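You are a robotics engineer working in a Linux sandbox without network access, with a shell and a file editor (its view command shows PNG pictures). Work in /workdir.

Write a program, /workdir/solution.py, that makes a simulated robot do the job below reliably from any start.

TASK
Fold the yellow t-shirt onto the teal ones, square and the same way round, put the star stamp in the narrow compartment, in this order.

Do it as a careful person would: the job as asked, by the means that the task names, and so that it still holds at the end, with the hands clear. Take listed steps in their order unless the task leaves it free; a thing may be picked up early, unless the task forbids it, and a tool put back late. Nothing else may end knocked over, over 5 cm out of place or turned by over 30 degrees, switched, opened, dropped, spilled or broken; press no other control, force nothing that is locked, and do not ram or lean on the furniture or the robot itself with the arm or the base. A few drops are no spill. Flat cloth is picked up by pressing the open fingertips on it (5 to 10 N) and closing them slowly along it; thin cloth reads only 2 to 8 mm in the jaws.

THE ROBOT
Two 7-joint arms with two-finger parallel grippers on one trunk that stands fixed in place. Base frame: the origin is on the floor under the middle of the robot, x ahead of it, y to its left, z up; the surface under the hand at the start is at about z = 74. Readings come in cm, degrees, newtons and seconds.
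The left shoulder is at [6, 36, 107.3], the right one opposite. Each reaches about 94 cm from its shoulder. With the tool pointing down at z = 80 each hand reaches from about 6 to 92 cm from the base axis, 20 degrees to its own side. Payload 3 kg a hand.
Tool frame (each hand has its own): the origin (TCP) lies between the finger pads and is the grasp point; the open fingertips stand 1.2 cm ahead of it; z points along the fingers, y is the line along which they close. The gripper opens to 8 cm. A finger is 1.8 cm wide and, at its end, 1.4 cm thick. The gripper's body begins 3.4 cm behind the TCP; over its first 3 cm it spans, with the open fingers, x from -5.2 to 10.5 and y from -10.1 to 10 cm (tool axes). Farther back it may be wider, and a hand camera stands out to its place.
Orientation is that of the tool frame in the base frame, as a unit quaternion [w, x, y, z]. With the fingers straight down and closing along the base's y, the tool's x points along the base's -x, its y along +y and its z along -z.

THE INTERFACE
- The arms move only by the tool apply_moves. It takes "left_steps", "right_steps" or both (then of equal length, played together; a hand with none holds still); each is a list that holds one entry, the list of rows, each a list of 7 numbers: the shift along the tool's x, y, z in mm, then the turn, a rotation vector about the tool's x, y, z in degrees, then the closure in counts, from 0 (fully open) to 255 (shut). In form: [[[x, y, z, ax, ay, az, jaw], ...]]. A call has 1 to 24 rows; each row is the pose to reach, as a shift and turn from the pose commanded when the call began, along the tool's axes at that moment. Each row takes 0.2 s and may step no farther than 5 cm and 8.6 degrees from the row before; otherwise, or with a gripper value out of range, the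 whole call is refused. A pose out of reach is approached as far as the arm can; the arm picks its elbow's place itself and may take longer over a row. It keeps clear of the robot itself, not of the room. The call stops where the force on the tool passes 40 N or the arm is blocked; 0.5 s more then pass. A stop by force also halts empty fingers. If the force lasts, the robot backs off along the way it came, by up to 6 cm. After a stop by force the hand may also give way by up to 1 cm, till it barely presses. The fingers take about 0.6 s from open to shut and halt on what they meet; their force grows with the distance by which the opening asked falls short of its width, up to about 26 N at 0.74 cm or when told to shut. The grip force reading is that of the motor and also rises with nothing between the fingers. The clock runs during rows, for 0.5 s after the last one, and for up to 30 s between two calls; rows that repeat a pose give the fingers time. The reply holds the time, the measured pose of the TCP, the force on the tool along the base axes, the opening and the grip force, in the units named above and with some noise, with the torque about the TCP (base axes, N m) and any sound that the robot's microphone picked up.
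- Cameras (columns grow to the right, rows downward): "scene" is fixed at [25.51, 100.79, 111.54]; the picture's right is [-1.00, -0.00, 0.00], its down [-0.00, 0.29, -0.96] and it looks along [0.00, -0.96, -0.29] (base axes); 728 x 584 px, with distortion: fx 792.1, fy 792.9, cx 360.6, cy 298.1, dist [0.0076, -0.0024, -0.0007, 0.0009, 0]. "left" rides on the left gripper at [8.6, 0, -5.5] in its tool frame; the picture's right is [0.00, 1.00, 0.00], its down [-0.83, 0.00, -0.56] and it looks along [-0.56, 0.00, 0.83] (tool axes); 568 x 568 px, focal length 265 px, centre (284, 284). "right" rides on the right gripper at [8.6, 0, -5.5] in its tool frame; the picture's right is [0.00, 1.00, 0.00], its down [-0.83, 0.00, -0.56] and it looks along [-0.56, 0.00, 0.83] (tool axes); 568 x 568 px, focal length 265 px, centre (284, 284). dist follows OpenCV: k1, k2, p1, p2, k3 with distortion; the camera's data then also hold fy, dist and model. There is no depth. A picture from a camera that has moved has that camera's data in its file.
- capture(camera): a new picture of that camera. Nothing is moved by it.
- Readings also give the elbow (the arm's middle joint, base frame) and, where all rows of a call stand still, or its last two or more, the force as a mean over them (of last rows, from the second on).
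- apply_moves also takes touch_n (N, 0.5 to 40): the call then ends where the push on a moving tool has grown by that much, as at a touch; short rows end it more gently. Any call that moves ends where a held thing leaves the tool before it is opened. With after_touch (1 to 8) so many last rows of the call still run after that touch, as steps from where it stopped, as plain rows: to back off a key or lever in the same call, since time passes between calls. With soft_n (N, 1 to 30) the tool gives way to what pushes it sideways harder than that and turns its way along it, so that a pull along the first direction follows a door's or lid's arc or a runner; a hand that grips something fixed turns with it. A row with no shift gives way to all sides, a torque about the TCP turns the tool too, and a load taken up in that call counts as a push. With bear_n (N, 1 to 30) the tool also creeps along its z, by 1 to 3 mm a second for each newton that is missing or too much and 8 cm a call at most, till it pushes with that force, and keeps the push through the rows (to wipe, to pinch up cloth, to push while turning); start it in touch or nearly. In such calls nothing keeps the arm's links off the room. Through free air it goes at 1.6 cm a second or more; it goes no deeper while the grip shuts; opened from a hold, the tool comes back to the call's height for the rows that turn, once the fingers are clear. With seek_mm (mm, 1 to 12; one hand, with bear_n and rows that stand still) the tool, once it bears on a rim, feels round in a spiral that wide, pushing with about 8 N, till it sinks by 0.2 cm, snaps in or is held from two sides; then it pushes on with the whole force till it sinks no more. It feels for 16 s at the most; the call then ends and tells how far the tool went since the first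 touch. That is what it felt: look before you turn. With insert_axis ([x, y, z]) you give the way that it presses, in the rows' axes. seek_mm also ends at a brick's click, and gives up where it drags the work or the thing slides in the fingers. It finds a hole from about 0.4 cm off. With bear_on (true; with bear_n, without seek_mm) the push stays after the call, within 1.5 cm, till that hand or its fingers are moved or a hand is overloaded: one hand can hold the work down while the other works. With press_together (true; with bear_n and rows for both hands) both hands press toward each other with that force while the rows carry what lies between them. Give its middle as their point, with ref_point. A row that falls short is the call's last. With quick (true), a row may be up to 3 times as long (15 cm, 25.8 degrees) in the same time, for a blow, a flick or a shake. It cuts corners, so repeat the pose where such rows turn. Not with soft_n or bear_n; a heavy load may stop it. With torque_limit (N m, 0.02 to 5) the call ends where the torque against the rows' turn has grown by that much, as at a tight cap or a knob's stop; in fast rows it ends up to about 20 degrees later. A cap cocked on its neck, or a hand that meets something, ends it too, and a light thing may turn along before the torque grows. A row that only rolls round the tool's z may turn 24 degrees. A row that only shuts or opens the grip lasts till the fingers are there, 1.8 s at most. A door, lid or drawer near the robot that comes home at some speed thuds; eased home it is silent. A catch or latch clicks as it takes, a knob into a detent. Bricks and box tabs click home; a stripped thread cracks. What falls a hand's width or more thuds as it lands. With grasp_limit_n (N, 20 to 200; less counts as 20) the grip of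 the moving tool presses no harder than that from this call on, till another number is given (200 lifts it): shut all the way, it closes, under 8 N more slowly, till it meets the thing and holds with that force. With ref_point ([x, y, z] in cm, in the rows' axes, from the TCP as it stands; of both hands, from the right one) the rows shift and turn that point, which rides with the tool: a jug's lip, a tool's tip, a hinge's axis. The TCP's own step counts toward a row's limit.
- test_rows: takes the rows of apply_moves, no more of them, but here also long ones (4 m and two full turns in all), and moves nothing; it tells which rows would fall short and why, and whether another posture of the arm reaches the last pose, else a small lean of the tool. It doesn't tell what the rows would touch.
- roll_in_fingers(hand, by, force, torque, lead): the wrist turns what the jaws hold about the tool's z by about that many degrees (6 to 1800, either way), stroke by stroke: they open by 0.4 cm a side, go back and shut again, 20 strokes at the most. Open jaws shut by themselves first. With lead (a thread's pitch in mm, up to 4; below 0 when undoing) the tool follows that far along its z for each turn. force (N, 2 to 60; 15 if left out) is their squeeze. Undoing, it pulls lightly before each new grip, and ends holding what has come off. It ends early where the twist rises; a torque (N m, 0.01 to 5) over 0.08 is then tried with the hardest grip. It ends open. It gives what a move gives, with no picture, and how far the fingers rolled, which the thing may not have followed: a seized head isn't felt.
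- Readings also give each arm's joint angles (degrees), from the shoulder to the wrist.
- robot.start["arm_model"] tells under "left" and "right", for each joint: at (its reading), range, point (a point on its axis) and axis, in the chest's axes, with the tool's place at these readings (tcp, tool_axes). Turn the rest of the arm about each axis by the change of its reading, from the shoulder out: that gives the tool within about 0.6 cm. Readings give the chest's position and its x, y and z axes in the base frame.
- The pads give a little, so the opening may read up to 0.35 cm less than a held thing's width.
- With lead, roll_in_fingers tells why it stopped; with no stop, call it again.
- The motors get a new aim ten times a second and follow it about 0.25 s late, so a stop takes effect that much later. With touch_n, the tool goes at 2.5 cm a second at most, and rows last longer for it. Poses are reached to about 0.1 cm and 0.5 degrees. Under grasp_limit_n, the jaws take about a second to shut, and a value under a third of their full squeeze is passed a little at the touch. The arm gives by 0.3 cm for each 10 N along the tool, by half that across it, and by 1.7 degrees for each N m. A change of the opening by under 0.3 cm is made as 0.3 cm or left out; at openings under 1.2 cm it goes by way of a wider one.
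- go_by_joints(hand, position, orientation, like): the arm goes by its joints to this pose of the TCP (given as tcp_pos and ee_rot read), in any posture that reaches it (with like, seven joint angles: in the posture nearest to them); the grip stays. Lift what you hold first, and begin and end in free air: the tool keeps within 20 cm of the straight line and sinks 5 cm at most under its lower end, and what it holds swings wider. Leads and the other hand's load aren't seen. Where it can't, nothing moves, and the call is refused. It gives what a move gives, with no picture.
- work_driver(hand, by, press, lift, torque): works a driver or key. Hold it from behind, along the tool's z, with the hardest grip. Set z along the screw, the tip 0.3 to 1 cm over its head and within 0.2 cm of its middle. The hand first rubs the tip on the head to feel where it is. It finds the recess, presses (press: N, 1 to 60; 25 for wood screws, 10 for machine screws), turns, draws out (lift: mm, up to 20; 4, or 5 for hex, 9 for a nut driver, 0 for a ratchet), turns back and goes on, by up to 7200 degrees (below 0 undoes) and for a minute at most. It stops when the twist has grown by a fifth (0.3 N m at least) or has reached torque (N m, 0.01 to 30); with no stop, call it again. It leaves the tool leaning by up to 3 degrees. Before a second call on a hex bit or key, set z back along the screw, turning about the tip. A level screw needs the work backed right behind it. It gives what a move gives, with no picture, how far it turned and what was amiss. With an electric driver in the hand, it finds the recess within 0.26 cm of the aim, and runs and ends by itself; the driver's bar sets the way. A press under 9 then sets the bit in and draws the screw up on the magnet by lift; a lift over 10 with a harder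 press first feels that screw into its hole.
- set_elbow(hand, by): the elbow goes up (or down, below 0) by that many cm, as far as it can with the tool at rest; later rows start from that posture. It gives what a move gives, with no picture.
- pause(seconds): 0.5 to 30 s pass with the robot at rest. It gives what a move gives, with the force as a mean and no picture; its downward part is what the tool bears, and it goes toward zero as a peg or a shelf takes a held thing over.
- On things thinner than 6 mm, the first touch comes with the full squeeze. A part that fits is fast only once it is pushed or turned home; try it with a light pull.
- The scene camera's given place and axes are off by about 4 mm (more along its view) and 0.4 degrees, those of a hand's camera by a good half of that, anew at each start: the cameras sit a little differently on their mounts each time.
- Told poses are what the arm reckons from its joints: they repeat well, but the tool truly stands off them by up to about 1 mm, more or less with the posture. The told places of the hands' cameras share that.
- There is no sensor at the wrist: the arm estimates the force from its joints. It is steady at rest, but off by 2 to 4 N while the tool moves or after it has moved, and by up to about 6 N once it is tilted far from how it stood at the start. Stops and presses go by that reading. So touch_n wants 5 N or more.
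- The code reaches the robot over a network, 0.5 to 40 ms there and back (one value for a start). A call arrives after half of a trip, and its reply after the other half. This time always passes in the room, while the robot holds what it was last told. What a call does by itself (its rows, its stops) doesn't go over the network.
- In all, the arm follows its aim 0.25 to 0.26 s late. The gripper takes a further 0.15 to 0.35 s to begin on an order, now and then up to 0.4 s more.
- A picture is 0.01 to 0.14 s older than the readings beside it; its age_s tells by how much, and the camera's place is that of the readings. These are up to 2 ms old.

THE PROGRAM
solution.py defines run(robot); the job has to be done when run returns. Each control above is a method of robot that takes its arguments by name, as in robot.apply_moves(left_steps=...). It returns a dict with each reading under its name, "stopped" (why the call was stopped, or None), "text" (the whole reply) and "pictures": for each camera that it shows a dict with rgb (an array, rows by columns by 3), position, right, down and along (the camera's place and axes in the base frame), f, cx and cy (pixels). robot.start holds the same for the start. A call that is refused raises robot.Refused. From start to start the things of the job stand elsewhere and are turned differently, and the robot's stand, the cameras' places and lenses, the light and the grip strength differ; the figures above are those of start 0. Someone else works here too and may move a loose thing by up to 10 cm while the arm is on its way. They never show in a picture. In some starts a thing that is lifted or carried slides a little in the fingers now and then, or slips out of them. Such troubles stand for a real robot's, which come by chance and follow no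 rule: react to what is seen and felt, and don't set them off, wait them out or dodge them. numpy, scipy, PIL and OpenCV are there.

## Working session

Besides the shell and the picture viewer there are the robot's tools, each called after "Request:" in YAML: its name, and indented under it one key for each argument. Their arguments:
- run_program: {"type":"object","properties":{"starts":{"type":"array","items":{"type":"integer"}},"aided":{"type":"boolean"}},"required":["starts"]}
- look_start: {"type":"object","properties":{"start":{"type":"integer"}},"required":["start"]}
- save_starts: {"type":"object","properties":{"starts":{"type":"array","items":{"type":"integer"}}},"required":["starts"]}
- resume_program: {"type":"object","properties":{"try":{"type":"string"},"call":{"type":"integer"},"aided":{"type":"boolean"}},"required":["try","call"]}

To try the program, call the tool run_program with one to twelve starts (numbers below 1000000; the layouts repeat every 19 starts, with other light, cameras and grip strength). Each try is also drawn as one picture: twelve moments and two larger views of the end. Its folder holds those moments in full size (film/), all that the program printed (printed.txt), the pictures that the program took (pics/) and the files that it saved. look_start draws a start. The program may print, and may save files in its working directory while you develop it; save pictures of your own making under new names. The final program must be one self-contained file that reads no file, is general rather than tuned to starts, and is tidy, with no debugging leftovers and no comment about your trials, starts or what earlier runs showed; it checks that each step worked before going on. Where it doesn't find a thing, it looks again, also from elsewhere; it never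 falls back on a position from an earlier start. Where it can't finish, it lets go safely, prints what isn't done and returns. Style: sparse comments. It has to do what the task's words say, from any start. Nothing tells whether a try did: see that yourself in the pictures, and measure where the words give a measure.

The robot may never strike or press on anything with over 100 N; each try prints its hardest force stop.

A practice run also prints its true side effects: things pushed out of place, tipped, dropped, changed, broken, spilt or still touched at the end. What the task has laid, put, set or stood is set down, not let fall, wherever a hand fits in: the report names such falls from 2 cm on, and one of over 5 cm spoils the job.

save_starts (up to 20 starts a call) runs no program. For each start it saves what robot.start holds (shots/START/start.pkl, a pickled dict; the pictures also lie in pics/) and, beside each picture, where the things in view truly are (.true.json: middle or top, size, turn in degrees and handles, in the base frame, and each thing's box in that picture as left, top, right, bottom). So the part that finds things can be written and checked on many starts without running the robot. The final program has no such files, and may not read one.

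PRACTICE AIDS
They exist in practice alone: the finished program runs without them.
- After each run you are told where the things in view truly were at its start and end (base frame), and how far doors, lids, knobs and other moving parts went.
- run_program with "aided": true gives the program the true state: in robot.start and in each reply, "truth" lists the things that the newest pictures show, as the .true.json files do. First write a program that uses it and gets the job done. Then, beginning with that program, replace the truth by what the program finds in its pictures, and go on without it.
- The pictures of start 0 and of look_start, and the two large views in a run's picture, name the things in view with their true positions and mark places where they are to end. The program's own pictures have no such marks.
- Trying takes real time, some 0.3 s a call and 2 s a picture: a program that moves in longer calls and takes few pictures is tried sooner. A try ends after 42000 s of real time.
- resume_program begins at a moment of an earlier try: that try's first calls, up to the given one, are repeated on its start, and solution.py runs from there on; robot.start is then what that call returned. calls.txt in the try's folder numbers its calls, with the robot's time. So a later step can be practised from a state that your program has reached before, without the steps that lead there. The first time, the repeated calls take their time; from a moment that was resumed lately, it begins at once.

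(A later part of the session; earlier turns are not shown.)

```bash
cd /workdir && sed -n 850,1270p solution.py
```

```text
    def pile_near(self, target):
        """The pile, from two pictures taken side by side, so that the camera's own tilt does not tell on its height."""
        for _ in range(3):
            first = self.view("left", target, 34)
            teal = teal_mask(first["rgb"], unhidden(first))
            if not teal.any():
                return None
            middle = on_plane(first, np.argwhere(teal).mean(0)[::-1], self.table + 4)[:2]
            if np.linalg.norm(middle - target) < 3:
                break
            target = middle
        pile = find_pile([self.view("left", np.add(target, [0, 11]), 34), first])
        return pile if pile and 0 < pile.top - self.table < 20 else None

    def find_pile(self):
        for target in ([55, 22], [60, 45], [60, 0], [75, 22]):
            self.pile = self.pile_near(target)
            if self.pile:
                return True
        raise Trouble("the teal shirts are not in view")

    def renew_pile(self):
        """Look for the pile again; while it is partly covered, its last place holds."""
        pile = self.pile_near(self.pile.centre)
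        if pile and np.abs(pile.size - self.pile.size).max() < 1.5:
            self.pile = pile

    @property
    def tray(self):
        return Box(self.pile.place([-3, 0]), self.pile.turn, self.pile.size + [12.2, 5.4])

    @property
    def tray_side(self):
        """y of the tray's corner that is farthest to the right."""
        return min(self.tray.place(self.tray.size / 2 * [[-1, -1], [1, -1]])[:, 1])

    def level_at(self, xy):
        """How high above the table the shirt may lie at this place."""
        return self.pile.top + 0.6 - self.table if self.tray.outside(xy) < 0.5 else 0.0

    @property
    def lane(self):
        """y of the middle of the free stretch between the tray and the wall."""
        return float(np.clip(self.tray_side - 28.5, self.wall + 38, -12))

    def clear_of_room(self, pose, floor):
        axes = tool_axes(pose.yaw, pose.tilt)
        body = pose.p + HAND_BOX @ axes.T
        wrist = pose.p - TOOL_LENGTH * axes[:, 2]
        return min(body[:, 1].min(), wrist[1] - 8) > self.wall + 1.5 and body[:, 2].min() > floor + 1.0

    def can_follow(self, h, pose):
        """Whether the hand can take this pose, leaning as far as it must."""
        pose = pose._replace(tilt=self.lean_to_reach(h, pose.p, pose.tilt))
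        return self.reaches(h, pose.p, pose.tilt) and self.clear_of_room(pose, self.table + 0.3)

    def within_reach(self, h, pose):
        """The pose, drawn toward the shoulder if need be."""
        tries = (pose._replace(p=pose.p - at(shift * heading(self.azimuth(h, pose.p)), 0)) for shift in np.arange(0, 6, 0.25))
        return next((q for q in tries if self.reaches(h, q.p, q.tilt) or self.can_follow(h, q)), pose)

    def pinch_poses(self, h, p, across, most, dip):
        """Every pose in which this hand can close along `across` at p, the finger on that side dipping lower."""
        poses = []
        for yaw in bearing(across) + np.arange(-450, 451, 180):
            if self.wrist_allows(h, p, yaw):
                out = heading(self.azimuth(h, p)) * (1 if self.stretch(h, p, np.zeros(2)) > ARM_FOLDED else -1)
                ahead, aside = (way * np.sign(way @ out) for way in (heading(yaw), heading(yaw + 90)))
                leans = sorted(((a, b) for a in range(32) for b in range(0, most + 1, 3)), key=lambda lean: lean[0] + 5 * lean[1])
                tries = (Pose(p, yaw, a * ahead + b * aside - dip * across) for a, b in leans)
                poses.append(next((q for q in tries if self.reaches(h, p, q.tilt) and self.clear_of_room(q, p[2] - TIP)), None))
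        return [q for q in poses if q]

    def beside_rim(self, xy):
        """The nearest place where the open fingers keep off the tray's rim."""
        tray = self.tray
        if self.pile.outside(xy) < 1.5:
            return xy
        own = tray.local(xy)
        k = np.argmax(np.abs(own) - tray.size / 2)
        own[k] += np.sign(own[k]) * max(0.0, 4.0 - tray.outside(xy))
        return tray.place(own)

    def pinch_pose(self, h, xy, across, prefer=0.0, slack=0, aside=6, dip=0):
        spot = self.beside_rim(np.array([max(xy[0], self.near + 1.5), xy[1]]))
        if np.linalg.norm(spot - xy) > 4 or spot[0] < self.near + 1 or xy[0] < self.near - 1:
            return None
        xy = spot
        for turn in sorted(range(-slack, slack + 1, 15), key=abs):
            poses = self.pinch_poses(h, at(xy, self.table + self.level_at(xy) + TIP), heading(bearing(across) + turn), aside, dip)
            if poses:
                return min(poses, key=lambda q: abs(q.yaw - prefer) + 3 * np.linalg.norm(q.tilt))
        return None

    def pinch(self, poses, cloth=None, width=3.5, above=1.0, still=None):
        """Press the open fingertips on the cloth and shut them; the finger on the side `still` keeps its place."""
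        if len(poses) > 1 and np.linalg.norm(poses["left"].p - poses["right"].p) < 11.5:
            raise Spoilt("the hands would meet")
        for h in set(HANDS) - set(poses):
            self.park(h)
        self.go(**{h: [self.raised(h, 10), q._replace(p=q.p + 10 * UP, gap=width)] for h, q in poses.items()})
        unchecked = cloth is not None and np.linalg.norm(cloth.centre - self.doubted) > 0.8
        if unchecked and cloth.has_moved(self.picture(next(iter(poses)))):
            self.doubted = cloth.centre
            raise Trouble("the shirt has been moved")
        self.go(**{h: Pose(q.p + 5.5 * UP) for h, q in poses.items()})
        self.move(**{h: Pose(q.p + above * UP) for h, q in poses.items()}, step=0.5, touch_n=12)
        for h, q in poses.items():
            self.move(**{h: Pose(at(q.p, self.table + TIP - 1))}, step=0.2, touch_n=6)
            if self.pos(h)[2] > q.p[2] + 2.5:
                raise Trouble("something is in the way of the fingers")
        ways = {}
        for h in poses:
            line = self.axes(h)[:2, 1]
            shift = np.zeros(2) if still is None else line * np.sign(line @ for_hand(still, h)) * width / 2
            ways[h] = [Pose(self.pos(h) + at(k * shift, 0), gap=(1 - k) * width) for k in (0, 0, 0, 0.2, 0.4, 0.6, 0.8, 1)]
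        on_wood = all(self.pos(h)[2] < self.table + TIP - 0.08 for h in poses)
        if self.move(**ways, hold=2, bear_n=5 if on_wood else 8):
            self.move(**{h: Pose(at(way[-1].p, self.pos(h)[2] + 0.1), gap=0) for h, way in ways.items()}, hold=4)
        if not all(self.holds(h) for h in poses):
            self.let_go(poses, still)
            raise Trouble("the pinch caught no cloth")

    def let_go(self, hands, still):
        """Undo a pinch."""
        self.go(**{h: Pose(self.pos(h) + 0.5 * UP) for h in hands})
        self.wipe_off(hands, {h: np.zeros(2) if still is None else -unit(for_hand(still, h)) for h in hands})

    def holds(self, h):
        return self.aim_gap[h] == 0 and 0.05 < self.gap(h) < 1.8

    def check_holds(self, hands, trouble="the shirt slipped from the fingers"):
        if not all(self.holds(h) for h in hands):
            raise Trouble(trouble)

    def wipe_off(self, hands, way, width=3.0):
        """Open the fingers and draw them off over the edge that they held, which lays it flat."""
        path = ((0, 0, 0.8), (0.4, 0, 1.6), (1.2, 0, width), (2.2, 0, width), (3.2, 0.4, width), (3.8, 2, width), (3.8, 9, width))
        ways = {}
        for h in hands:
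            here, apart = self.pose(h), np.array([0, 4 * (h == "left"), 0])
            ways[h] = [self.within_reach(h, here._replace(p=here.p + at(for_hand(way, h) * s, z) + apart * (z > 2), gap=gap))
                       for s, z, gap in path]
        self.go(**ways)

    def put_down(self):
        """Lay what hangs from the hands on the table and let go of it."""
        holder = next((h for h in HANDS[::-1] if self.holds(h) and self.pos(h)[2] > self.table + 14), None)
        for h in HANDS:
            if h != holder:
                self.move(**{h: Pose(gap=max(self.aim_gap[h], 4))}, hold=2)
                self.retire(h)
        if holder:
            x, y = max(self.near + 12, 44), max(self.lane, -18) if holder == "left" else self.lane
            self.move(**{holder: [self.raised(holder, 45), Pose([x + 18, y, self.table + 56], -60 * SIDE[holder], [0, 0]),
                                  Pose([x + 16, y, self.table + 30]), Pose([x, y, self.table + 6])]})
            self.move(**{holder: Pose(gap=5)}, hold=2)
            self.move(**{holder: self.raised(holder, 16)})
        self.upright()

    def level_pose(self, target, distance, yaw, tilt, rise=0.0):
        """The left hand pointing at the target from the side."""
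        return Pose(at(target[:2] - distance * heading(yaw), target[2] + rise), yaw, tilt * heading(yaw), 8)

    def take_lowest(self):
        """Let the shirt hang from the right hand and take its lowest tip with the left; gives the length between them."""
        top = np.array([max(self.near + 15, 50), max(self.lane, -22), self.table + 85])
        views = [self.level_pose(top - 46 * UP, distance, way, 58) for distance, way in ((21, -124), (23, -90), (21, -56))]
        self.go(right=[self.raised("right", 30), Pose(top - 8 * UP, 165, [0, 0])],
                left=[self.raised("left", 30), views[0]._replace(p=views[0].p + [-6, 10, 0], tilt=views[0].tilt / 2)], ease=True)
        for depth, yaw in ((1.3, 165), (2.0, 110), (2.8, 55)):
            self.go(right=Pose(top, yaw), left=views[0], hold=4)
            self.check_holds(["right"])
            pics = [self.picture("left")]
            for view in views[1:]:
                self.go(left=view)
                pics.append(self.picture("left"))
            tip = lowest_point(pics, self.pos("right"))
            if tip is None or tip[2] < self.table + 24:
                raise Trouble("the hanging shirt has no tip to take")
            below, grip = (self.level_pose(tip, -0.3, -95, 112, rise) for rise in (-6, depth))
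            self.go(left=[self.level_pose(tip, 16, -95, 100, -5), below._replace(gap=6.5)])
            self.go(left=[grip._replace(gap=6.5), Pose(), Pose(gap=0)], step=2.5, hold=3)
            if self.holds("left"):
                return np.linalg.norm(self.pos("left") - self.pos("right"))
            self.go(left=[Pose(gap=8), below, self.level_pose(tip, 16, -95, 100, -5), views[0]])
        raise Trouble("the hanging tip was missed")

    def side_by_side(self, span, x, height, yaws):
        return {h: Pose([x, self.lane + SIDE[h] * span / 2, self.table + height], yaws[h], [0, 0]) for h in HANDS}

    def lay(self, span, drop, yaws):
        """Lay the shirt that hangs from both hands on the table, drawing it toward the robot."""
        end = max(self.near + 5.5, 38)
        reach = self.shoulder["left"][0] + math.sqrt(90.5 ** 2 - (self.lane + span / 2 - self.shoulder["left"][1]) ** 2)
        far = min(end + drop + 6, reach)
        self.go(**self.side_by_side(span, far, drop + 4, yaws), ease=True, hold=2)
        self.check_holds(HANDS)
        places = (far - 1, drop - 1), (far - 8, drop - 8), (end + 7, 7.5), (end + 2.5, 3.5), (end, 2.0)
        path = [self.side_by_side(span, x, z, yaws) for x, z in places]
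        self.go(**{h: [q[h] for q in path] for h in HANDS}, step=3.5)
        self.wipe_off(HANDS, heading(180))


class Folder(Bench):
    """Spreads the shirt out face down, folds it and lays it on the pile."""

    def __init__(self, robot):
        super().__init__(robot)
        self.spot = np.array([62.0, -42.0])
        self.missed = []
        self.lie = None
        self.slack = {}
        self.spoilt = False
        self.thin_pinches = 0

    def open_corner(self, lie, point):
        """The corner of the outline that is this point of the pattern and nothing else."""
        xy = lie.place(point)
        others = lie.place([q for q in KEY_POINTS if np.any(q != point)])
        seen = min(lie.cloth.corners, key=lambda c: np.linalg.norm(c.p - xy))
        alone = np.linalg.norm(others - xy, axis=1).min() > 8 and min(lie.layers(xy[None]))[0] < 2.0
        near = np.linalg.norm(seen.p - xy) < np.clip(np.linalg.norm(others - seen.p, axis=1).min() / 2, 8, 12)
        return seen if alone and near else None

    def pair_grips(self, lie, point):
        """Pinches for both hands at this point of the pattern and at its twin."""
        pair = [self.open_corner(lie, point * [1, side]) for side in (1, -1)]
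        if not all(pair):
            return None
        pair.sort(key=lambda c: -c.p[1])
        line = pair[0].p - pair[1].p
        poses = {h: self.pinch_pose(h, c.p + 1.7 * c.inward, left_of(line), bearing(line) - 90 - 90 * SIDE[h], slack=45)
                 for h, c in zip(HANDS, pair)}
        apart = np.linalg.norm(line) > 1.7 * point[1]
        return poses if all(poses.values()) and apart and abs(wrap(bearing(line) - 90)) < 65 else None

    def lay_by_pair(self, lie, poses, span, drop):
        line = (poses["left"].p - poses["right"].p)[:2]
        inward = left_of(line) * np.sign(left_of(line) @ (lie.cloth.centre - poses["left"].p[:2]))
        self.pinch(poses, lie.cloth, still=inward)
        yaws = {h: poses[h].yaw - (bearing(line) - 90) for h in HANDS}
        up = self.side_by_side(span - 1, max(self.near + 20, 58), drop + 5, yaws)
        self.go(**{h: [self.raised(h, 10), up[h]] for h in HANDS})
        self.lay(span, drop, yaws)

    def lay_by_diagonal(self, cloth, wish):
        """Lift the shirt by a corner, at best the one near `wish`, take the far end too and lay it out."""
        options = []
        for corner in cloth.corners:
            pose = self.pinch_pose("right", corner.p + 1.3 * corner.inward, left_of(corner.inward), slack=45)
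            if pose and pose.p[1] < 12 and not self.level_at(corner.p):
                options.append((corner.angle / 4 + np.linalg.norm(corner.p - wish) + 40 * sum(
                    np.linalg.norm(corner.p - spot) < 2 for spot in self.missed), corner.p, pose))
        if not options:
            return self.fetch(cloth)
        _, spot, pose = min(options, key=lambda o: o[0])
        self.missed.append(spot)
        self.pinch({"right": pose}, width=3.8, above=3.0)
        span = min(self.take_lowest() + 0.5, 2 * (self.lane - self.wall) - 26)
        yaws = {"left": -90, "right": self.pose("right").yaw}
        up = self.side_by_side(span - 4, max(self.near + 20, 58), 44, yaws)
        self.go(right=[Pose((self.pos("right") + up["right"].p) / 2), up["right"]],
                left=[Pose((self.pos("left") + up["left"].p) / 2, tilt=self.pose("left").tilt / 2), up["left"]])
        self.shake()
        self.lay(span, 32, yaws)
        self.missed = []

    def fetch(self, cloth):
        """Pinch the shirt wherever a hand can and bring it to the free stretch."""
        inner = from_map(np.argwhere(cloth.depth > 1.5)[::40, ::-1])
        for xy in sorted(inner, key=lambda q: np.linalg.norm(q - [self.near + 15, self.lane])):
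            for h in HANDS[::-1] if xy[1] < 8 else ["left"]:
                pose = self.pinch_pose(h, xy, heading(90), slack=90)
                if pose:
                    self.pinch({h: pose}, width=5.0, above=6.0)
                    self.go(**{h: self.raised(h, 45)})
                    return self.put_down()
        raise Trouble("the shirt is out of reach")

    def study(self, height=54):
        cloth = self.look(self.spot, height)
        self.spot = cloth.centre
        lie = fit_lie(cloth)
        return cloth, lie if lie is not None and lie.error < 1.55 else None

    def spread(self):
        """One move toward the shirt lying flat and face down, hem to the robot; True once it does."""
        cloth, lie = self.study()
        spoilt, self.spoilt, self.slack = self.spoilt, False, {}
        self.spot = np.array([max(self.near, 34) + 22, self.lane])
        if lie is None:
            if cloth.area < 600:
                cloth = self.look(cloth.centre, 32, 0.6)
            self.lay_by_diagonal(cloth, cloth.centre + 14 * heading(115))
            return False
        turn = abs(wrap(lie.values[2]))
        if any(stars(cloth.rgb, cloth.mask)) and turn < 90:
            # Lifting it by the sleeve on the left swaps the hands, which turns the shirt over.
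            self.lay_by_diagonal(cloth, lie.place(SLEEVE))
            return False
        self.lie = lie.flat()
        if self.lie and turn < 15 and self.lie.place([HEM, HEM * [1, -1]])[:, 0].min() > self.near - 1.3 and not spoilt:
            return True
        for point, drop in ((HEM, NECK[0]), (SLEEVE, SLEEVE[0] + 1)):
            poses = self.pair_grips(lie, point)
            if poses:
                self.lay_by_pair(lie, poses, 2 * point[1] - 2.2, drop)
                return False
        self.lay_by_diagonal(cloth, min(lie.place([SLEEVE, SLEEVE * [1, -1]]), key=lambda p: p[1]))
        return False

    def flat_lie(self):
        """How the spread shirt lies; a look serves only once."""
        lie, self.lie = self.lie, None
        if lie is None:
            lie = self.study()[1]
            lie = lie and lie.flat()
            if lie is None or abs(wrap(lie.values[2])) > 20:
                raise Spoilt("the shirt does not lie flat")
        return lie

    def sleeve_grip(self, h, lie, side):
        """The tip of the left (1) or the right (-1) sleeve, and the pinch on it."""
        along, out, edge = lie.axes[0], side * lie.axes[1], lie.cloth.edge
        tip = edge[np.argmax(edge @ (out + 0.3 * along))]
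        return tip, self.pinch_pose(h, tip - 1.2 * out - 0.4 * along, out, slack=30)

    def smooth(self):
        """Draw pleated sleeves out to their full length; True once that gains no more."""
        lie = self.flat_lie()
        poses, pulls, out = {}, {}, {h: SIDE[h] * lie.axes[1] for h in HANDS}
        for h in HANDS:
            tip, poses[h] = self.sleeve_grip(h, lie, SIDE[h])
            pull = lie.place(SLEEVE * [1, SIDE[h]]) - tip
            slack, sunk = pull @ out[h], -lie.cloth.inside(lie.place(SHOULDER * [1, SIDE[h]]))[0]
            pleated = (3.0 if h in self.slack else 2.2) < slack < 4 * sunk or h == "left" and slack > 3.5
            pulls[h] = pull * (pleated and slack < self.slack.get(h, np.inf) - 1.5)
            self.slack[h] = slack
        if not any(pull.any() for pull in pulls.values()) or not all(poses.values()):
            self.lie = lie
            return True
        self.pinch(poses, lie.cloth, still={h: -out[h] for h in HANDS})
        self.go(**{h: Pose(self.pos(h) + 1.2 * UP) for h in HANDS})
        self.move(**{h: Pose(self.pos(h) + at(pulls[h] + 0.5 * out[h], 0)) for h in HANDS}, step=0.5, touch_n=7)
        self.go(**{h: [Pose(gap=1.5), Pose(gap=3), Pose(), Pose(self.pos(h) + 9 * UP)] for h in HANDS})
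        return False

    def arc(self, h, start, end, shares, low, lean=0.0, rise=0.75):
        """Poses on the arch from start to end that rolls a flap over, as far as the hand can follow it."""
        first, way = self.pose(h), []
        reach, across = np.linalg.norm(end - start) / 2, unit(end - start)
        for k in shares:
            z = self.table + 2 + k * (low - 2) + rise * reach * math.sin(k * math.pi)
            q = Pose(at(start + across * reach * (1 - math.cos(k * math.pi)), z), first.yaw, (1 - k) * first.tilt - k * lean * across)
            way.append(q if self.can_follow(h, q) or not way else way[-1])
        return way

    def fold_side(self, lie, side, crease):
        """Fold the left side (1) or the right side (-1) onto the back; `crease` is off the middle at hem and neck."""
        foot, head = lie.origin + np.array([[0, side * crease[0]], [NECK[0], side * crease[1]]]) @ lie.axes
        out = side * left_of(unit(head - foot))
        far = "left" if side > 0 else "right"
        own = lie.own(lie.cloth.edge)
        hem = lie.cloth.edge[np.argmax(np.where(own[:, 0] < 10, own @ [-0.7, side], -np.inf))]
        foot = foot - out * max(0.0, 6.0 - (hem - foot) @ out)
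        poses = {far: self.sleeve_grip(far, lie, side)[1],
                 OTHER[far]: self.pinch_pose(OTHER[far], hem - 0.6 * out + 1.0 * lie.axes[0], out, slack=30)}
        if not all(poses.values()):
            raise Spoilt("the side of the shirt is out of reach")
        self.pinch(poses, lie.cloth, still=-out)
        draw = out * (np.clip(min(self.tray_side - 4.1, 8) - hem[1], 0.5, 14) if side > 0 else 0.5)
        self.go(**{h: [Pose(self.pos(h) + 0.7 * UP), Pose(self.pos(h) + at(draw, 3.5 if h == far else 0.8))] for h in HANDS}, step=3.0)
        self.check_holds(HANDS)
        ways, across = {}, side * left_of(unit(head - foot))
        for h in HANDS:
            start = self.pos(h)[:2]
            end = start - across * (2 * (start - foot - draw) @ across - BEND)
            ways[h] = self.arc(h, start, end, np.linspace(0.1, 1, 10), 2.3, 18 if side < 0 and h != far else 0)
        self.go(**ways, hold=1)
        self.wipe_off(HANDS, -out)
        self.spot = lie.cloth.centre + draw - 4 * out

    @property
    def creases(self):
        """How far off the middle the sides are folded, at hem and neck; the hem is kept narrower, so that it stays hidden."""
        return self.pile.size[1] / 2 - np.array([0.9, 0.1])

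    def fold_left(self):
        self.fold_side(self.flat_lie(), 1, self.creases - [0.3, 0])
        return True

    def fold_right(self):
        lie = self.study(50)[1]
        if lie is None:
            raise Spoilt("the left side is not folded well")
        lie = lie.by_body()
        off = np.array([lie.crease_at(0), lie.crease_at(NECK[0])]) - self.creases - BEND / 2
        if np.any(np.abs(off) > [3.0, 2.4]):
            raise Spoilt("the left side is not folded well")
        self.fold_side(lie, -1, self.creases - off * [0.8, 0.35])
        return True

    def folded(self, cloth, way, length):
        """The shirt's outline, if it is a rectangle of this length and of the pile's width."""
        self.spot = cloth.centre
        box = Outline(cloth.edge, way)
        misfit = [box.length - length - 0.5, box.size[1] - self.pile.size[1] - 1.0]
        if np.any(np.abs(misfit) > [2.4, 2.2]) or np.any(box.bulge > [2.2, 1.6]):
            raise Spoilt("the shirt is not folded square")
        return box

    def packet(self, floor=0.0):
        """The folded shirt, its outline, which points to the collar, and how far the hem shows beyond the shoulders."""
        cloth = self.look(self.spot, 38 + floor, floor + 1.2)
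        red, blue = stars(cloth.rgb, cloth.mask)
        if not red or not blue:
            raise Spoilt("the front of the shirt is not on top")
        star = from_map(blue[0][0])
        way = star - from_map(np.mean([middle for middle, _ in red[:2]], 0))
        if len(red) < 2:
```

```bash
cd /workdir && sed -n 1270,1650p solution.py
```

```text
        if len(red) < 2:
            box = Outline(cloth.edge, way)
            long = box.axes[np.argmax(box.size)]
            way = long * (long @ way)
        box = self.folded(cloth, way, self.pile.length)
        if abs(box.local(star)[1]) > 2.1:
            raise Spoilt("the collar is not in the middle")
        return cloth, box, box.end(1) - box.local(star)[0] - (self.pile.end(1) - self.pile.marks[0, 0])

    def shoulder_grips(self, box, inset, bite, **style):
        """Pinches at both corners of the collar's end; None if they are out of reach."""
        poses = {}
        for h in HANDS:
            across = SIDE[h] * (box.size[1] / 2 - inset)
            spot = box.place([box.end_at(1, across) - bite, across])
            poses[h] = self.pinch_pose(h, spot, box.axes[0], box.turn - 90 * SIDE[h], **style)
        return poses if all(poses.values()) else None

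    def draw_near(self, cloth, strip):
        """Draw the hem to the right and toward the robot, which swings the collar toward the left hand."""
        pose = self.pinch_pose("left", strip.place([strip.end_at(-1, 0) + 0.9, 0]), strip.axes[0], strip.turn - 90, slack=30)
        if pose is None:
            raise Spoilt("the hem is out of reach")
        self.pinch({"left": pose}, cloth, still=strip.axes[0])
        goal = [max(self.near + 1.8, 35.5), pose.p[1] - 7, self.table + 2]
        self.go(left=[Pose(self.pos("left") + 0.6 * UP), Pose(goal, pose.yaw + 13)], step=2.0)
        self.wipe_off(["left"], -heading(strip.turn + 13))

    def fold_half(self):
        """Take the strip by its shoulders and lay them on its hem, which brings its front up."""
        cloth = self.look(self.spot, 45, 0.5)
        strip = self.folded(cloth, heading(0), NECK[0])
        along, hem, neck = strip.axes[0], strip.end(-1), strip.end(1)
        for slack, aside, drawn in ((15, 0, 4), (30, 3, 4), (30, 6, 17), (45, 12, 17)):
            poses = self.shoulder_grips(strip, 1.5, 1.0, slack=slack, aside=aside, dip=4)
            if poses:
                break
            if strip.turn < drawn:
                self.draw_near(cloth, strip)
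                return False
        else:
            raise Spoilt("the shoulders are out of reach")
        self.pinch(poses, cloth, width=4.0, still=-along)
        held = {h: strip.local(self.pos(h)[:2]) for h in HANDS}
        spans = {h: strip.place([own, [hem - 0.3 + neck - own[0], own[1]]]) for h, own in held.items()}
        for shares in (np.linspace(0.1, 0.5, 5), np.linspace(0.6, 1, 5)):
            self.check_holds(HANDS)
            self.go(**{h: [q._replace(tilt=lean * strip.axes[1]) for q in self.arc(h, *spans[h], shares, 3.0, rise=0.6)]
                       for h, lean in zip(HANDS, (-14, 4))}, step=3.5)
        self.wipe_off(HANDS, -along)
        self.spot = strip.place([hem + self.pile.length / 2, 0])
        return True

    def turn_round(self):
        """Draw the packet round by its fold till the collar points away from the robot; True once it does."""
        cloth, packet, _ = self.packet()
        if abs(packet.turn) < 20:
            return True
        out, radius = -packet.axes[0], 16.0
        swing = -((packet.turn + 140) % 360 - 140) + 2
        pose = self.pinch_pose("right", packet.place([packet.end(-1) + 0.9, 0]), heading(packet.turn + 15), -75 - swing, slack=15)
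        if pose is None:
            raise Spoilt("the fold is out of reach")
        self.pinch({"right": pose}, cloth, above=2.0, still=-out)
        pivot, z = self.pos("right")[:2] - radius * out, self.pos("right")[2] + 0.7
        short = max(0.0, max(self.near + 23, 56) - pivot[0])
        pivots = np.linspace(pivot + out * short * max(out[0], 0), pivot + [short, 0], 13)
        self.go(right=[Pose(at(middle + radius * heading(bearing(out) + a), z), pose.yaw + a)
                       for middle, a in zip(pivots, np.linspace(0, swing, 13))], step=3.0)
        self.wipe_off(["right"], heading(180))
        self.spot = pivots[-1] - [8, 0]
        return False

    def follow_pile(self):
        """Whether the hands' cameras show the pile where it was; if not, its place is set right."""
        for h in HANDS:
            marks = star_places(self.picture(h), self.pile.top)
            if marks is not None:
                turn = wrap(bearing(marks[1] - marks[2]) - bearing(self.pile.marks[1] - self.pile.marks[2]))
                shift = marks.mean(0) - self.pile.place(self.pile.marks.mean(0))
                if np.linalg.norm(shift) < 1.5:
                    return True
                turn = turn if abs(wrap(turn - self.pile.turn)) > 6 else self.pile.turn
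                self.pile.put(marks.mean(0) - self.pile.marks.mean(0) @ [heading(turn), heading(turn + 90)], turn)
                return False
        return True

    def lies_square(self, cloth, slack):
        """Whether the shirt's edges keep to those of the pile, with no teal showing beside it."""
        own, pile = self.pile.local(cloth.edge), self.pile
        low, high = own.min(0), own.max(0)
        off = np.r_[pile.end(-1) - low[0], high[0] - pile.end(1), np.abs([low[1], high[1]]) - pile.size[1] / 2] - 0.7
        teal = ((chroma(cloth.rgb)[0] < -0.25) & (cloth.known > 0) & (cloth.depth < -2.3) & (cloth.depth > -6)).sum() * CELL ** 2
        return -2.1 < off.min() and off.max() < 1.8 + slack and teal < 5

    def pat(self):
        """Press the fold of the shirt on the pile flat."""
        self.park("right")
        for across in (-5.0, 5.0):
            above = at(self.pile.place([self.pile.end(-1) + 2.6, across]), self.pile.top + 8)
            self.go(left=[self.raised("left", above[2] + 2 - self.table), Pose(above, self.pile.turn, [0, 0], 4)])
            self.move(left=Pose(at(above, self.pile.top + 2)), step=0.4, touch_n=8)
            self.go(left=Pose(above))

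    def stack(self):
        """Lift the packet by its shoulders and hem and lay it on the pile, fold first; True once it lies square there."""
        floor = self.level_at(self.spot)
        if not floor:
            self.renew_pile()
        cloth, packet, hem_shows = self.packet(floor)
        deeper = min(0.7 * self.thin_pinches + max(hem_shows - 0.9, 0), 1.8)
        poses = self.shoulder_grips(packet, 1.8, 1.2 + deeper, slack=45, aside=15, dip=7)
        if floor and self.lies_square(cloth, 0.0 if poses else 0.4):
            return True
        if abs(packet.turn) > 40 or poses is None:
            raise Spoilt("the folded shirt lies out of reach")
        self.pinch(poses, cloth, width=4.2 + 2 * deeper, above=2.3, still=-packet.axes[0])
        if min(self.gap(h) for h in HANDS) < 0.45 and self.thin_pinches < 2:
            self.thin_pinches += 1
            self.let_go(HANDS, -packet.axes[0])
            return False
        self.thin_pinches = 0
        held = {h: packet.local(self.pos(h)[:2]) - [packet.end(-1), 0] for h in HANDS}
        yaws = {h: self.pose(h).yaw - packet.turn for h in HANDS}

        def carry(box, foot, level, way, **kw):
            """Move the hands to places ahead of the fold and above it, given as shares of their distance from it."""
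            self.go(**{h: [Pose(at(box.place([foot + ahead * hang, across]), level + up * hang),
                                yaws[h] + box.turn, -6 * SIDE[h] * box.axes[1]) for ahead, up in way]
                       for h, (hang, across) in held.items()}, **kw)
            self.check_holds(HANDS)

        lift = (1, 0.1), (0.9, 0.4), (0.6, 0.85), (0.5, 1.15), (0.5, 1.5)
        lay = (-0.13, 0.88), (0.15, 0.86), (0.45, 0.66), (0.8, 0.28), (0.92, 0.08), (0.97, 0.02)
        carry(packet, packet.end(-1), self.table + floor + 2, lift, step=3.5, hold=2)
        pile = self.pile
        foot = (pile.end(1) + pile.end(-1) - packet.length) / 2 + 0.7
        for _ in range(3):
            carry(pile, foot - 2.5, pile.top + 7, [(0, 1)], ease=True, hold=3)
            if self.follow_pile():
                break
        self.spot = pile.centre
        carry(pile, foot, pile.top + 2.6, lay, step=2.5, hold=1)
        self.wipe_off(HANDS, pile.axes[0])
        self.pat()
        return False


class Stamper(Folder):
    """Puts the stamp in the narrow compartment with the left hand."""

    def __init__(self, robot):
        super().__init__(robot)
        self.stamp = None
        self.placed = False

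    def find_compartment(self):
        guess = self.pile.place([self.pile.end(-1) - 1.4 - COMPARTMENT[0] / 2, 0]), self.pile.turn
        for height in (26, 34):
            pic = self.view("left", guess[0], height)
            shirts = Cloth(pic, self.pile.top + 2)
            guesses = [guess]
            if shirts.found and height > 30:
                seen = Outline(shirts.edge, self.pile.axes[0])
                guesses.append((seen.place([seen.end(-1) - 1.4 - COMPARTMENT[0] / 2, 0]), seen.turn))
            for centre, turn in guesses:
                box = find_compartment(pic, centre, turn, self.table + RIM_HEIGHT)
                if box:
                    return box
        raise Trouble("the narrow compartment is not in view")

    def glance(self, target, yaw, height=14):
        """A picture of a spot on the table, slantwise from close by."""
        self.park("right")
        pose = Pose(at(target - 0.75 * height * heading(yaw), self.table + height), yaw, [0, 0], 8)
        self.go(left=[self.raised("left", 14), pose])
        return self.picture("left")

    def stamp_hints(self):
        """Places where the stamp may be."""
        if self.stamp is not None:
            yield self.stamp
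        views = [lambda: self.picture("scene")] + [
            lambda spot=spot, yaw=yaw: self.glance(np.array(spot), yaw, 20)
            for spot, yaw in (([42, 42], -90), ([45, 45], -170), ([68, 45], -90), ([45, 15], -90), ([65, 10], -90), ([45, -15], -90))]
        for view in views:
            for _, place in stars_on_wood(view(), self.table + STAR_HEIGHT)[:3]:
                if self.near - 3 < place[0] < 85 and -30 < place[1] < 65:
                    yield place[:2]

    def find_stamp(self, compartment):
        """The middle of the stamp's pad, and its axes."""
        for hint in self.stamp_hints():
            inside = compartment.outside(hint) < 0
            floor = self.table + FLOOR_HEIGHT * inside
            pics = []
            for yaw in compartment.turn - np.array([60, 120, 90, 10]) if inside else (-85, -165, -40, 10):
                pics.append(self.glance(hint, yaw))
                if len(pics) > 1 and not stars_near(pics, hint, floor + STAR_HEIGHT, 7):
                    break
                if len(pics) > (1 if self.stamp is None else 2):
                    fit = fit_stamp(pics, hint, floor) or len(pics) > 2 and fit_tipped_stamp(pics, hint, floor)
                    if fit:
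                        self.stamp = fit[0][:2]
                        return fit
        raise Trouble("the stamp is not in view")

    def stamp_poses(self, foot, turn, compartment):
        """The grip on the knob and the pose that sets the block square in the compartment, leaning alike."""
        swing = wrap(4 * (compartment.turn - turn)) / 4
        options = []
        for aside in (0, -3, -6):
            spot = at(compartment.place([0, aside]), self.table + FLOOR_HEIGHT + KNOB_HEIGHT)
            for lean in range(-24, 25, 2):
                grip = Pose(foot + KNOB_HEIGHT * UP, compartment.turn - swing, lean * heading(compartment.turn - swing), 8)
                goal = Pose(spot, compartment.turn, lean * heading(compartment.turn), 0)
                if all(self.reaches("left", q.p + rise * UP, q.tilt) for q in (grip, goal) for rise in (0, 3)):
                    options.append((abs(lean) + abs(aside) / 10, grip, goal))
        if not options:
            raise Trouble("the stamp is out of reach")
        return min(options, key=lambda o: o[0])[1:]

    @staticmethod
    def way_round(start, compartment):
        """Places that lead the stamp past the pile to the compartment's end."""
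        along, aside = compartment.local(start)
        clear = math.copysign(COMPARTMENT[1] / 2 + 4, aside)
        return [] if along < 1.5 else list(compartment.place([[along, max(aside, clear, key=abs)], [0, clear]]))

    def free_for(self, pose):
        """Whether the left hand can take this pose and rise from it, clear of the table and the pile."""
        body = pose.p + HAND_BOX @ tool_axes(pose.yaw, pose.tilt).T
        ground = self.table + 0.7 + RIM_HEIGHT * (self.tray.outside(body[:, :2]) < 1)
        under = np.where(self.pile.outside(body[:, :2]) < 0.5, self.pile.top + 3.5, ground)
        return (self.wrist_allows("left", pose.p, pose.yaw) and all(body[:, 2] > under)
                and all(self.reaches("left", pose.p + rise * UP, pose.tilt) for rise in (0, 5)))

    def righting_poses(self, foot, axes):
        """A grip on the tipped stamp and the pose that stands it on a free spot, or else lays it there ready for that."""
        spot = np.array([max(self.near + 14, 46), self.tray_side - 16])
        lies = [(yaw, lean) for yaw in range(-180, 60, 30) for lean in (0, -15, 15)] + [(-180, 90), (0, -90)]
        holds = [(point, pitch) for point in (KNOB_HEIGHT, STAR_HEIGHT) for pitch in range(-120, 121, 5)
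                 if abs(pitch) >= 60 or point > STAR_HEIGHT]
        options = []
        for point, pitch in holds:
            held = turned(0, -pitch) @ np.diag([-1.0, 1.0, -1.0])
            tcp = point * UP - 0.5 * held[:, 2]
            for own in (axes @ turned(90 * k) for k in range(4)):
                grip = pose_of(foot + own @ tcp, own @ held, -45)
                if np.linalg.norm(grip.tilt) < 46 and self.free_for(grip):
                    for yaw, lean in lies:
                        place = at(spot, self.table + BLOCK_HALF * abs(heading(lean)[1])) + turned(yaw, lean) @ tcp
                        cost = np.linalg.norm(grip.tilt) + abs(pitch - lean) + 2 * abs(lean) + abs(yaw - grip.yaw) / 10
                        options.append((cost, grip, Pose(place, yaw, (pitch - lean) * heading(yaw))))
        for _, grip, goal in sorted(options, key=lambda o: o[0]):
            if np.linalg.norm(goal.tilt) < 41 and self.free_for(goal):
                return grip, goal
        raise Trouble("the tipped stamp is out of reach")

    def take_stamp(self, grip):
        self.go(left=grip, touch_n=8)
        self.go(left=[Pose(gap=5), Pose(gap=3.5), Pose(gap=0)], hold=3)
        if not self.holds_stamp():
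            self.release()
            raise Trouble("the stamp was missed")

    def holds_stamp(self):
        return self.aim_gap["left"] == 0 and KNOB_WIDTH - 1.0 < self.gap("left") < 2 * BLOCK_HALF + 0.5

    def carry_stamp(self, way):
        stopped = self.move(left=way, step=2.0, hold=1)
        self.stamp = self.pos("left")[:2]
        if not self.holds_stamp():
            self.release()
            raise Trouble("the stamp slipped from the fingers")
        if stopped:
            self.set_down(Pose(self.pos("left") - 5 * UP))
            self.release()
            raise Trouble(stopped)

    def set_down(self, pose):
        """Lower the stamp till it bears; gives how much higher than expected that is."""
        self.move(left=Pose(pose.p - 0.8 * UP), step=0.2, touch_n=5)
        return self.pos("left")[2] - pose.p[2]

    def release(self):
        self.go(left=[Pose(gap=3.2), Pose(gap=4.5), Pose(gap=6)], hold=2)
        self.go(left=Pose(self.pos("left") + 9 * UP))

    def right_stamp(self, foot, axes, compartment):
        """Take the tipped stamp to the free side of the tray, turning it up on the way."""
        grip, goal = self.righting_poses(foot, axes)
        back = -4 * tool_axes(grip.yaw, grip.tilt)[:, 2]
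        self.go(left=[self.raised("left", 14), grip._replace(p=grip.p + back + 7 * UP, gap=6), Pose(grip.p + back)])
        self.take_stamp(grip)
        aside, clear = compartment.local(foot[:2])[1], COMPARTMENT[1] / 2 + 4
        past = self.way_round(foot[:2], compartment) + list(compartment.place([[-2, min(aside, clear)], [-2, -clear]]))
        z = max(self.table + 8.4, grip.p[2] + 2)
        way = [Pose(at(xy, z), tilt=[0, 0]) for xy in past if aside > -clear]
        self.carry_stamp([Pose(at(grip.p, z)), *way, goal._replace(p=at(goal.p, z)), Pose(goal.p + 1.5 * UP)])
        self.set_down(goal)
        self.release()

    def stands_in(self, compartment):
        """Whether the stamp's star shows inside the compartment, from its left end."""
        pic = self.glance(self.stamp, compartment.turn - 90)
        places = [compartment.local(place[:2]) for _, place in stars_on_wood(pic, self.table + FLOOR_HEIGHT + STAR_HEIGHT)]
        return any(abs(along) < COMPARTMENT[0] / 2 - 1.5 and abs(aside) < COMPARTMENT[1] / 2 - 1 for along, aside in places)

    def place_stamp(self):
        """One try at the stamp; True once it is seen in the compartment."""
        compartment = self.find_compartment()
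        placed, self.placed = self.placed, False
        if placed and self.stands_in(compartment):
            return True
        foot, axes = self.find_stamp(compartment)
        if axes[2, 2] < 0.98:
            if abs(axes[2, 2]) < 0.15 and compartment.outside(foot[:2] + np.outer([0, KNOB_HEIGHT], axes[:2, 2])).max() < -1.5:
                return True
            self.right_stamp(foot, axes, compartment)
            return False
        grip, goal = self.stamp_poses(foot, bearing(axes[:, 0]), compartment)
        self.go(left=[self.raised("left", 14), grip._replace(p=grip.p + 8 * UP)])
        self.go(left=Pose(grip.p + 3.5 * UP))
        if not stars_near([self.picture("left")], foot[:2] - BLOCK_HALF * heading(grip.yaw), foot[2] + STAR_HEIGHT, 0.9):
            raise Trouble("the stamp has been moved")
        self.take_stamp(grip)
        rise = (RIM_HEIGHT + 1.3) * UP
        over = goal._replace(p=goal.p + rise - FLOOR_HEIGHT * UP)
        past = [over._replace(p=at(xy, over.p[2])) for xy in self.way_round(foot[:2], compartment)]
        way = [grip._replace(p=grip.p + rise, gap=0), *past, over]
        self.carry_stamp(way)
        self.placed = self.set_down(goal) < RIM_HEIGHT - FLOOR_HEIGHT - 0.4
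        if not self.placed:
            self.carry_stamp([q._replace(p=q.p + UP) for q in way[::-1]])
            self.set_down(grip)
        self.release()
        return False


# What the fits raise on a picture that shows nothing like the thing they look for.
UNREADABLE = (ValueError, IndexError, cv2.error)


class Job(Stamper):
    """Runs the steps in order; each looks first at what the one before has left."""

    def work(self, steps, tries):
        """Go through the steps, each till it says that it is done; gives the last trouble if they run out of tries."""
        i, mishaps, trouble = 0, 0, "too many tries"
        for _ in range(tries):
            try:
                if mishaps:
                    print("Trying again:", trouble)
                    self.put_down()
                i, mishaps = i + bool(steps[i]()), 0
            except (Trouble, self.robot.Refused, *UNREADABLE) as error:
                trouble, mishaps = str(error) or "a step failed", mishaps + 1
                if isinstance(error, Spoilt) or mishaps % 3 == 0:
                    i, self.spoilt = 0, True
            if i == len(steps):
                return None
        self.put_down()
        return trouble

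    def run(self):
        trouble = self.work([self.find_pile, self.find_table], 5)
        folding = [self.spread, self.smooth, self.fold_left, self.fold_right, self.fold_half, self.turn_round, self.stack]
        trouble = trouble or self.work(folding, 64)
        if trouble:
            print("Not done: the shirt is not on the pile and the stamp is not put away:", trouble)
        else:
            trouble = self.work([self.place_stamp], 10)
            if trouble:
                print("Not done: the stamp is not in the narrow compartment:", trouble)
        for h in HANDS:
            self.retire(h)


def run(robot):
    Job(robot).run()
```

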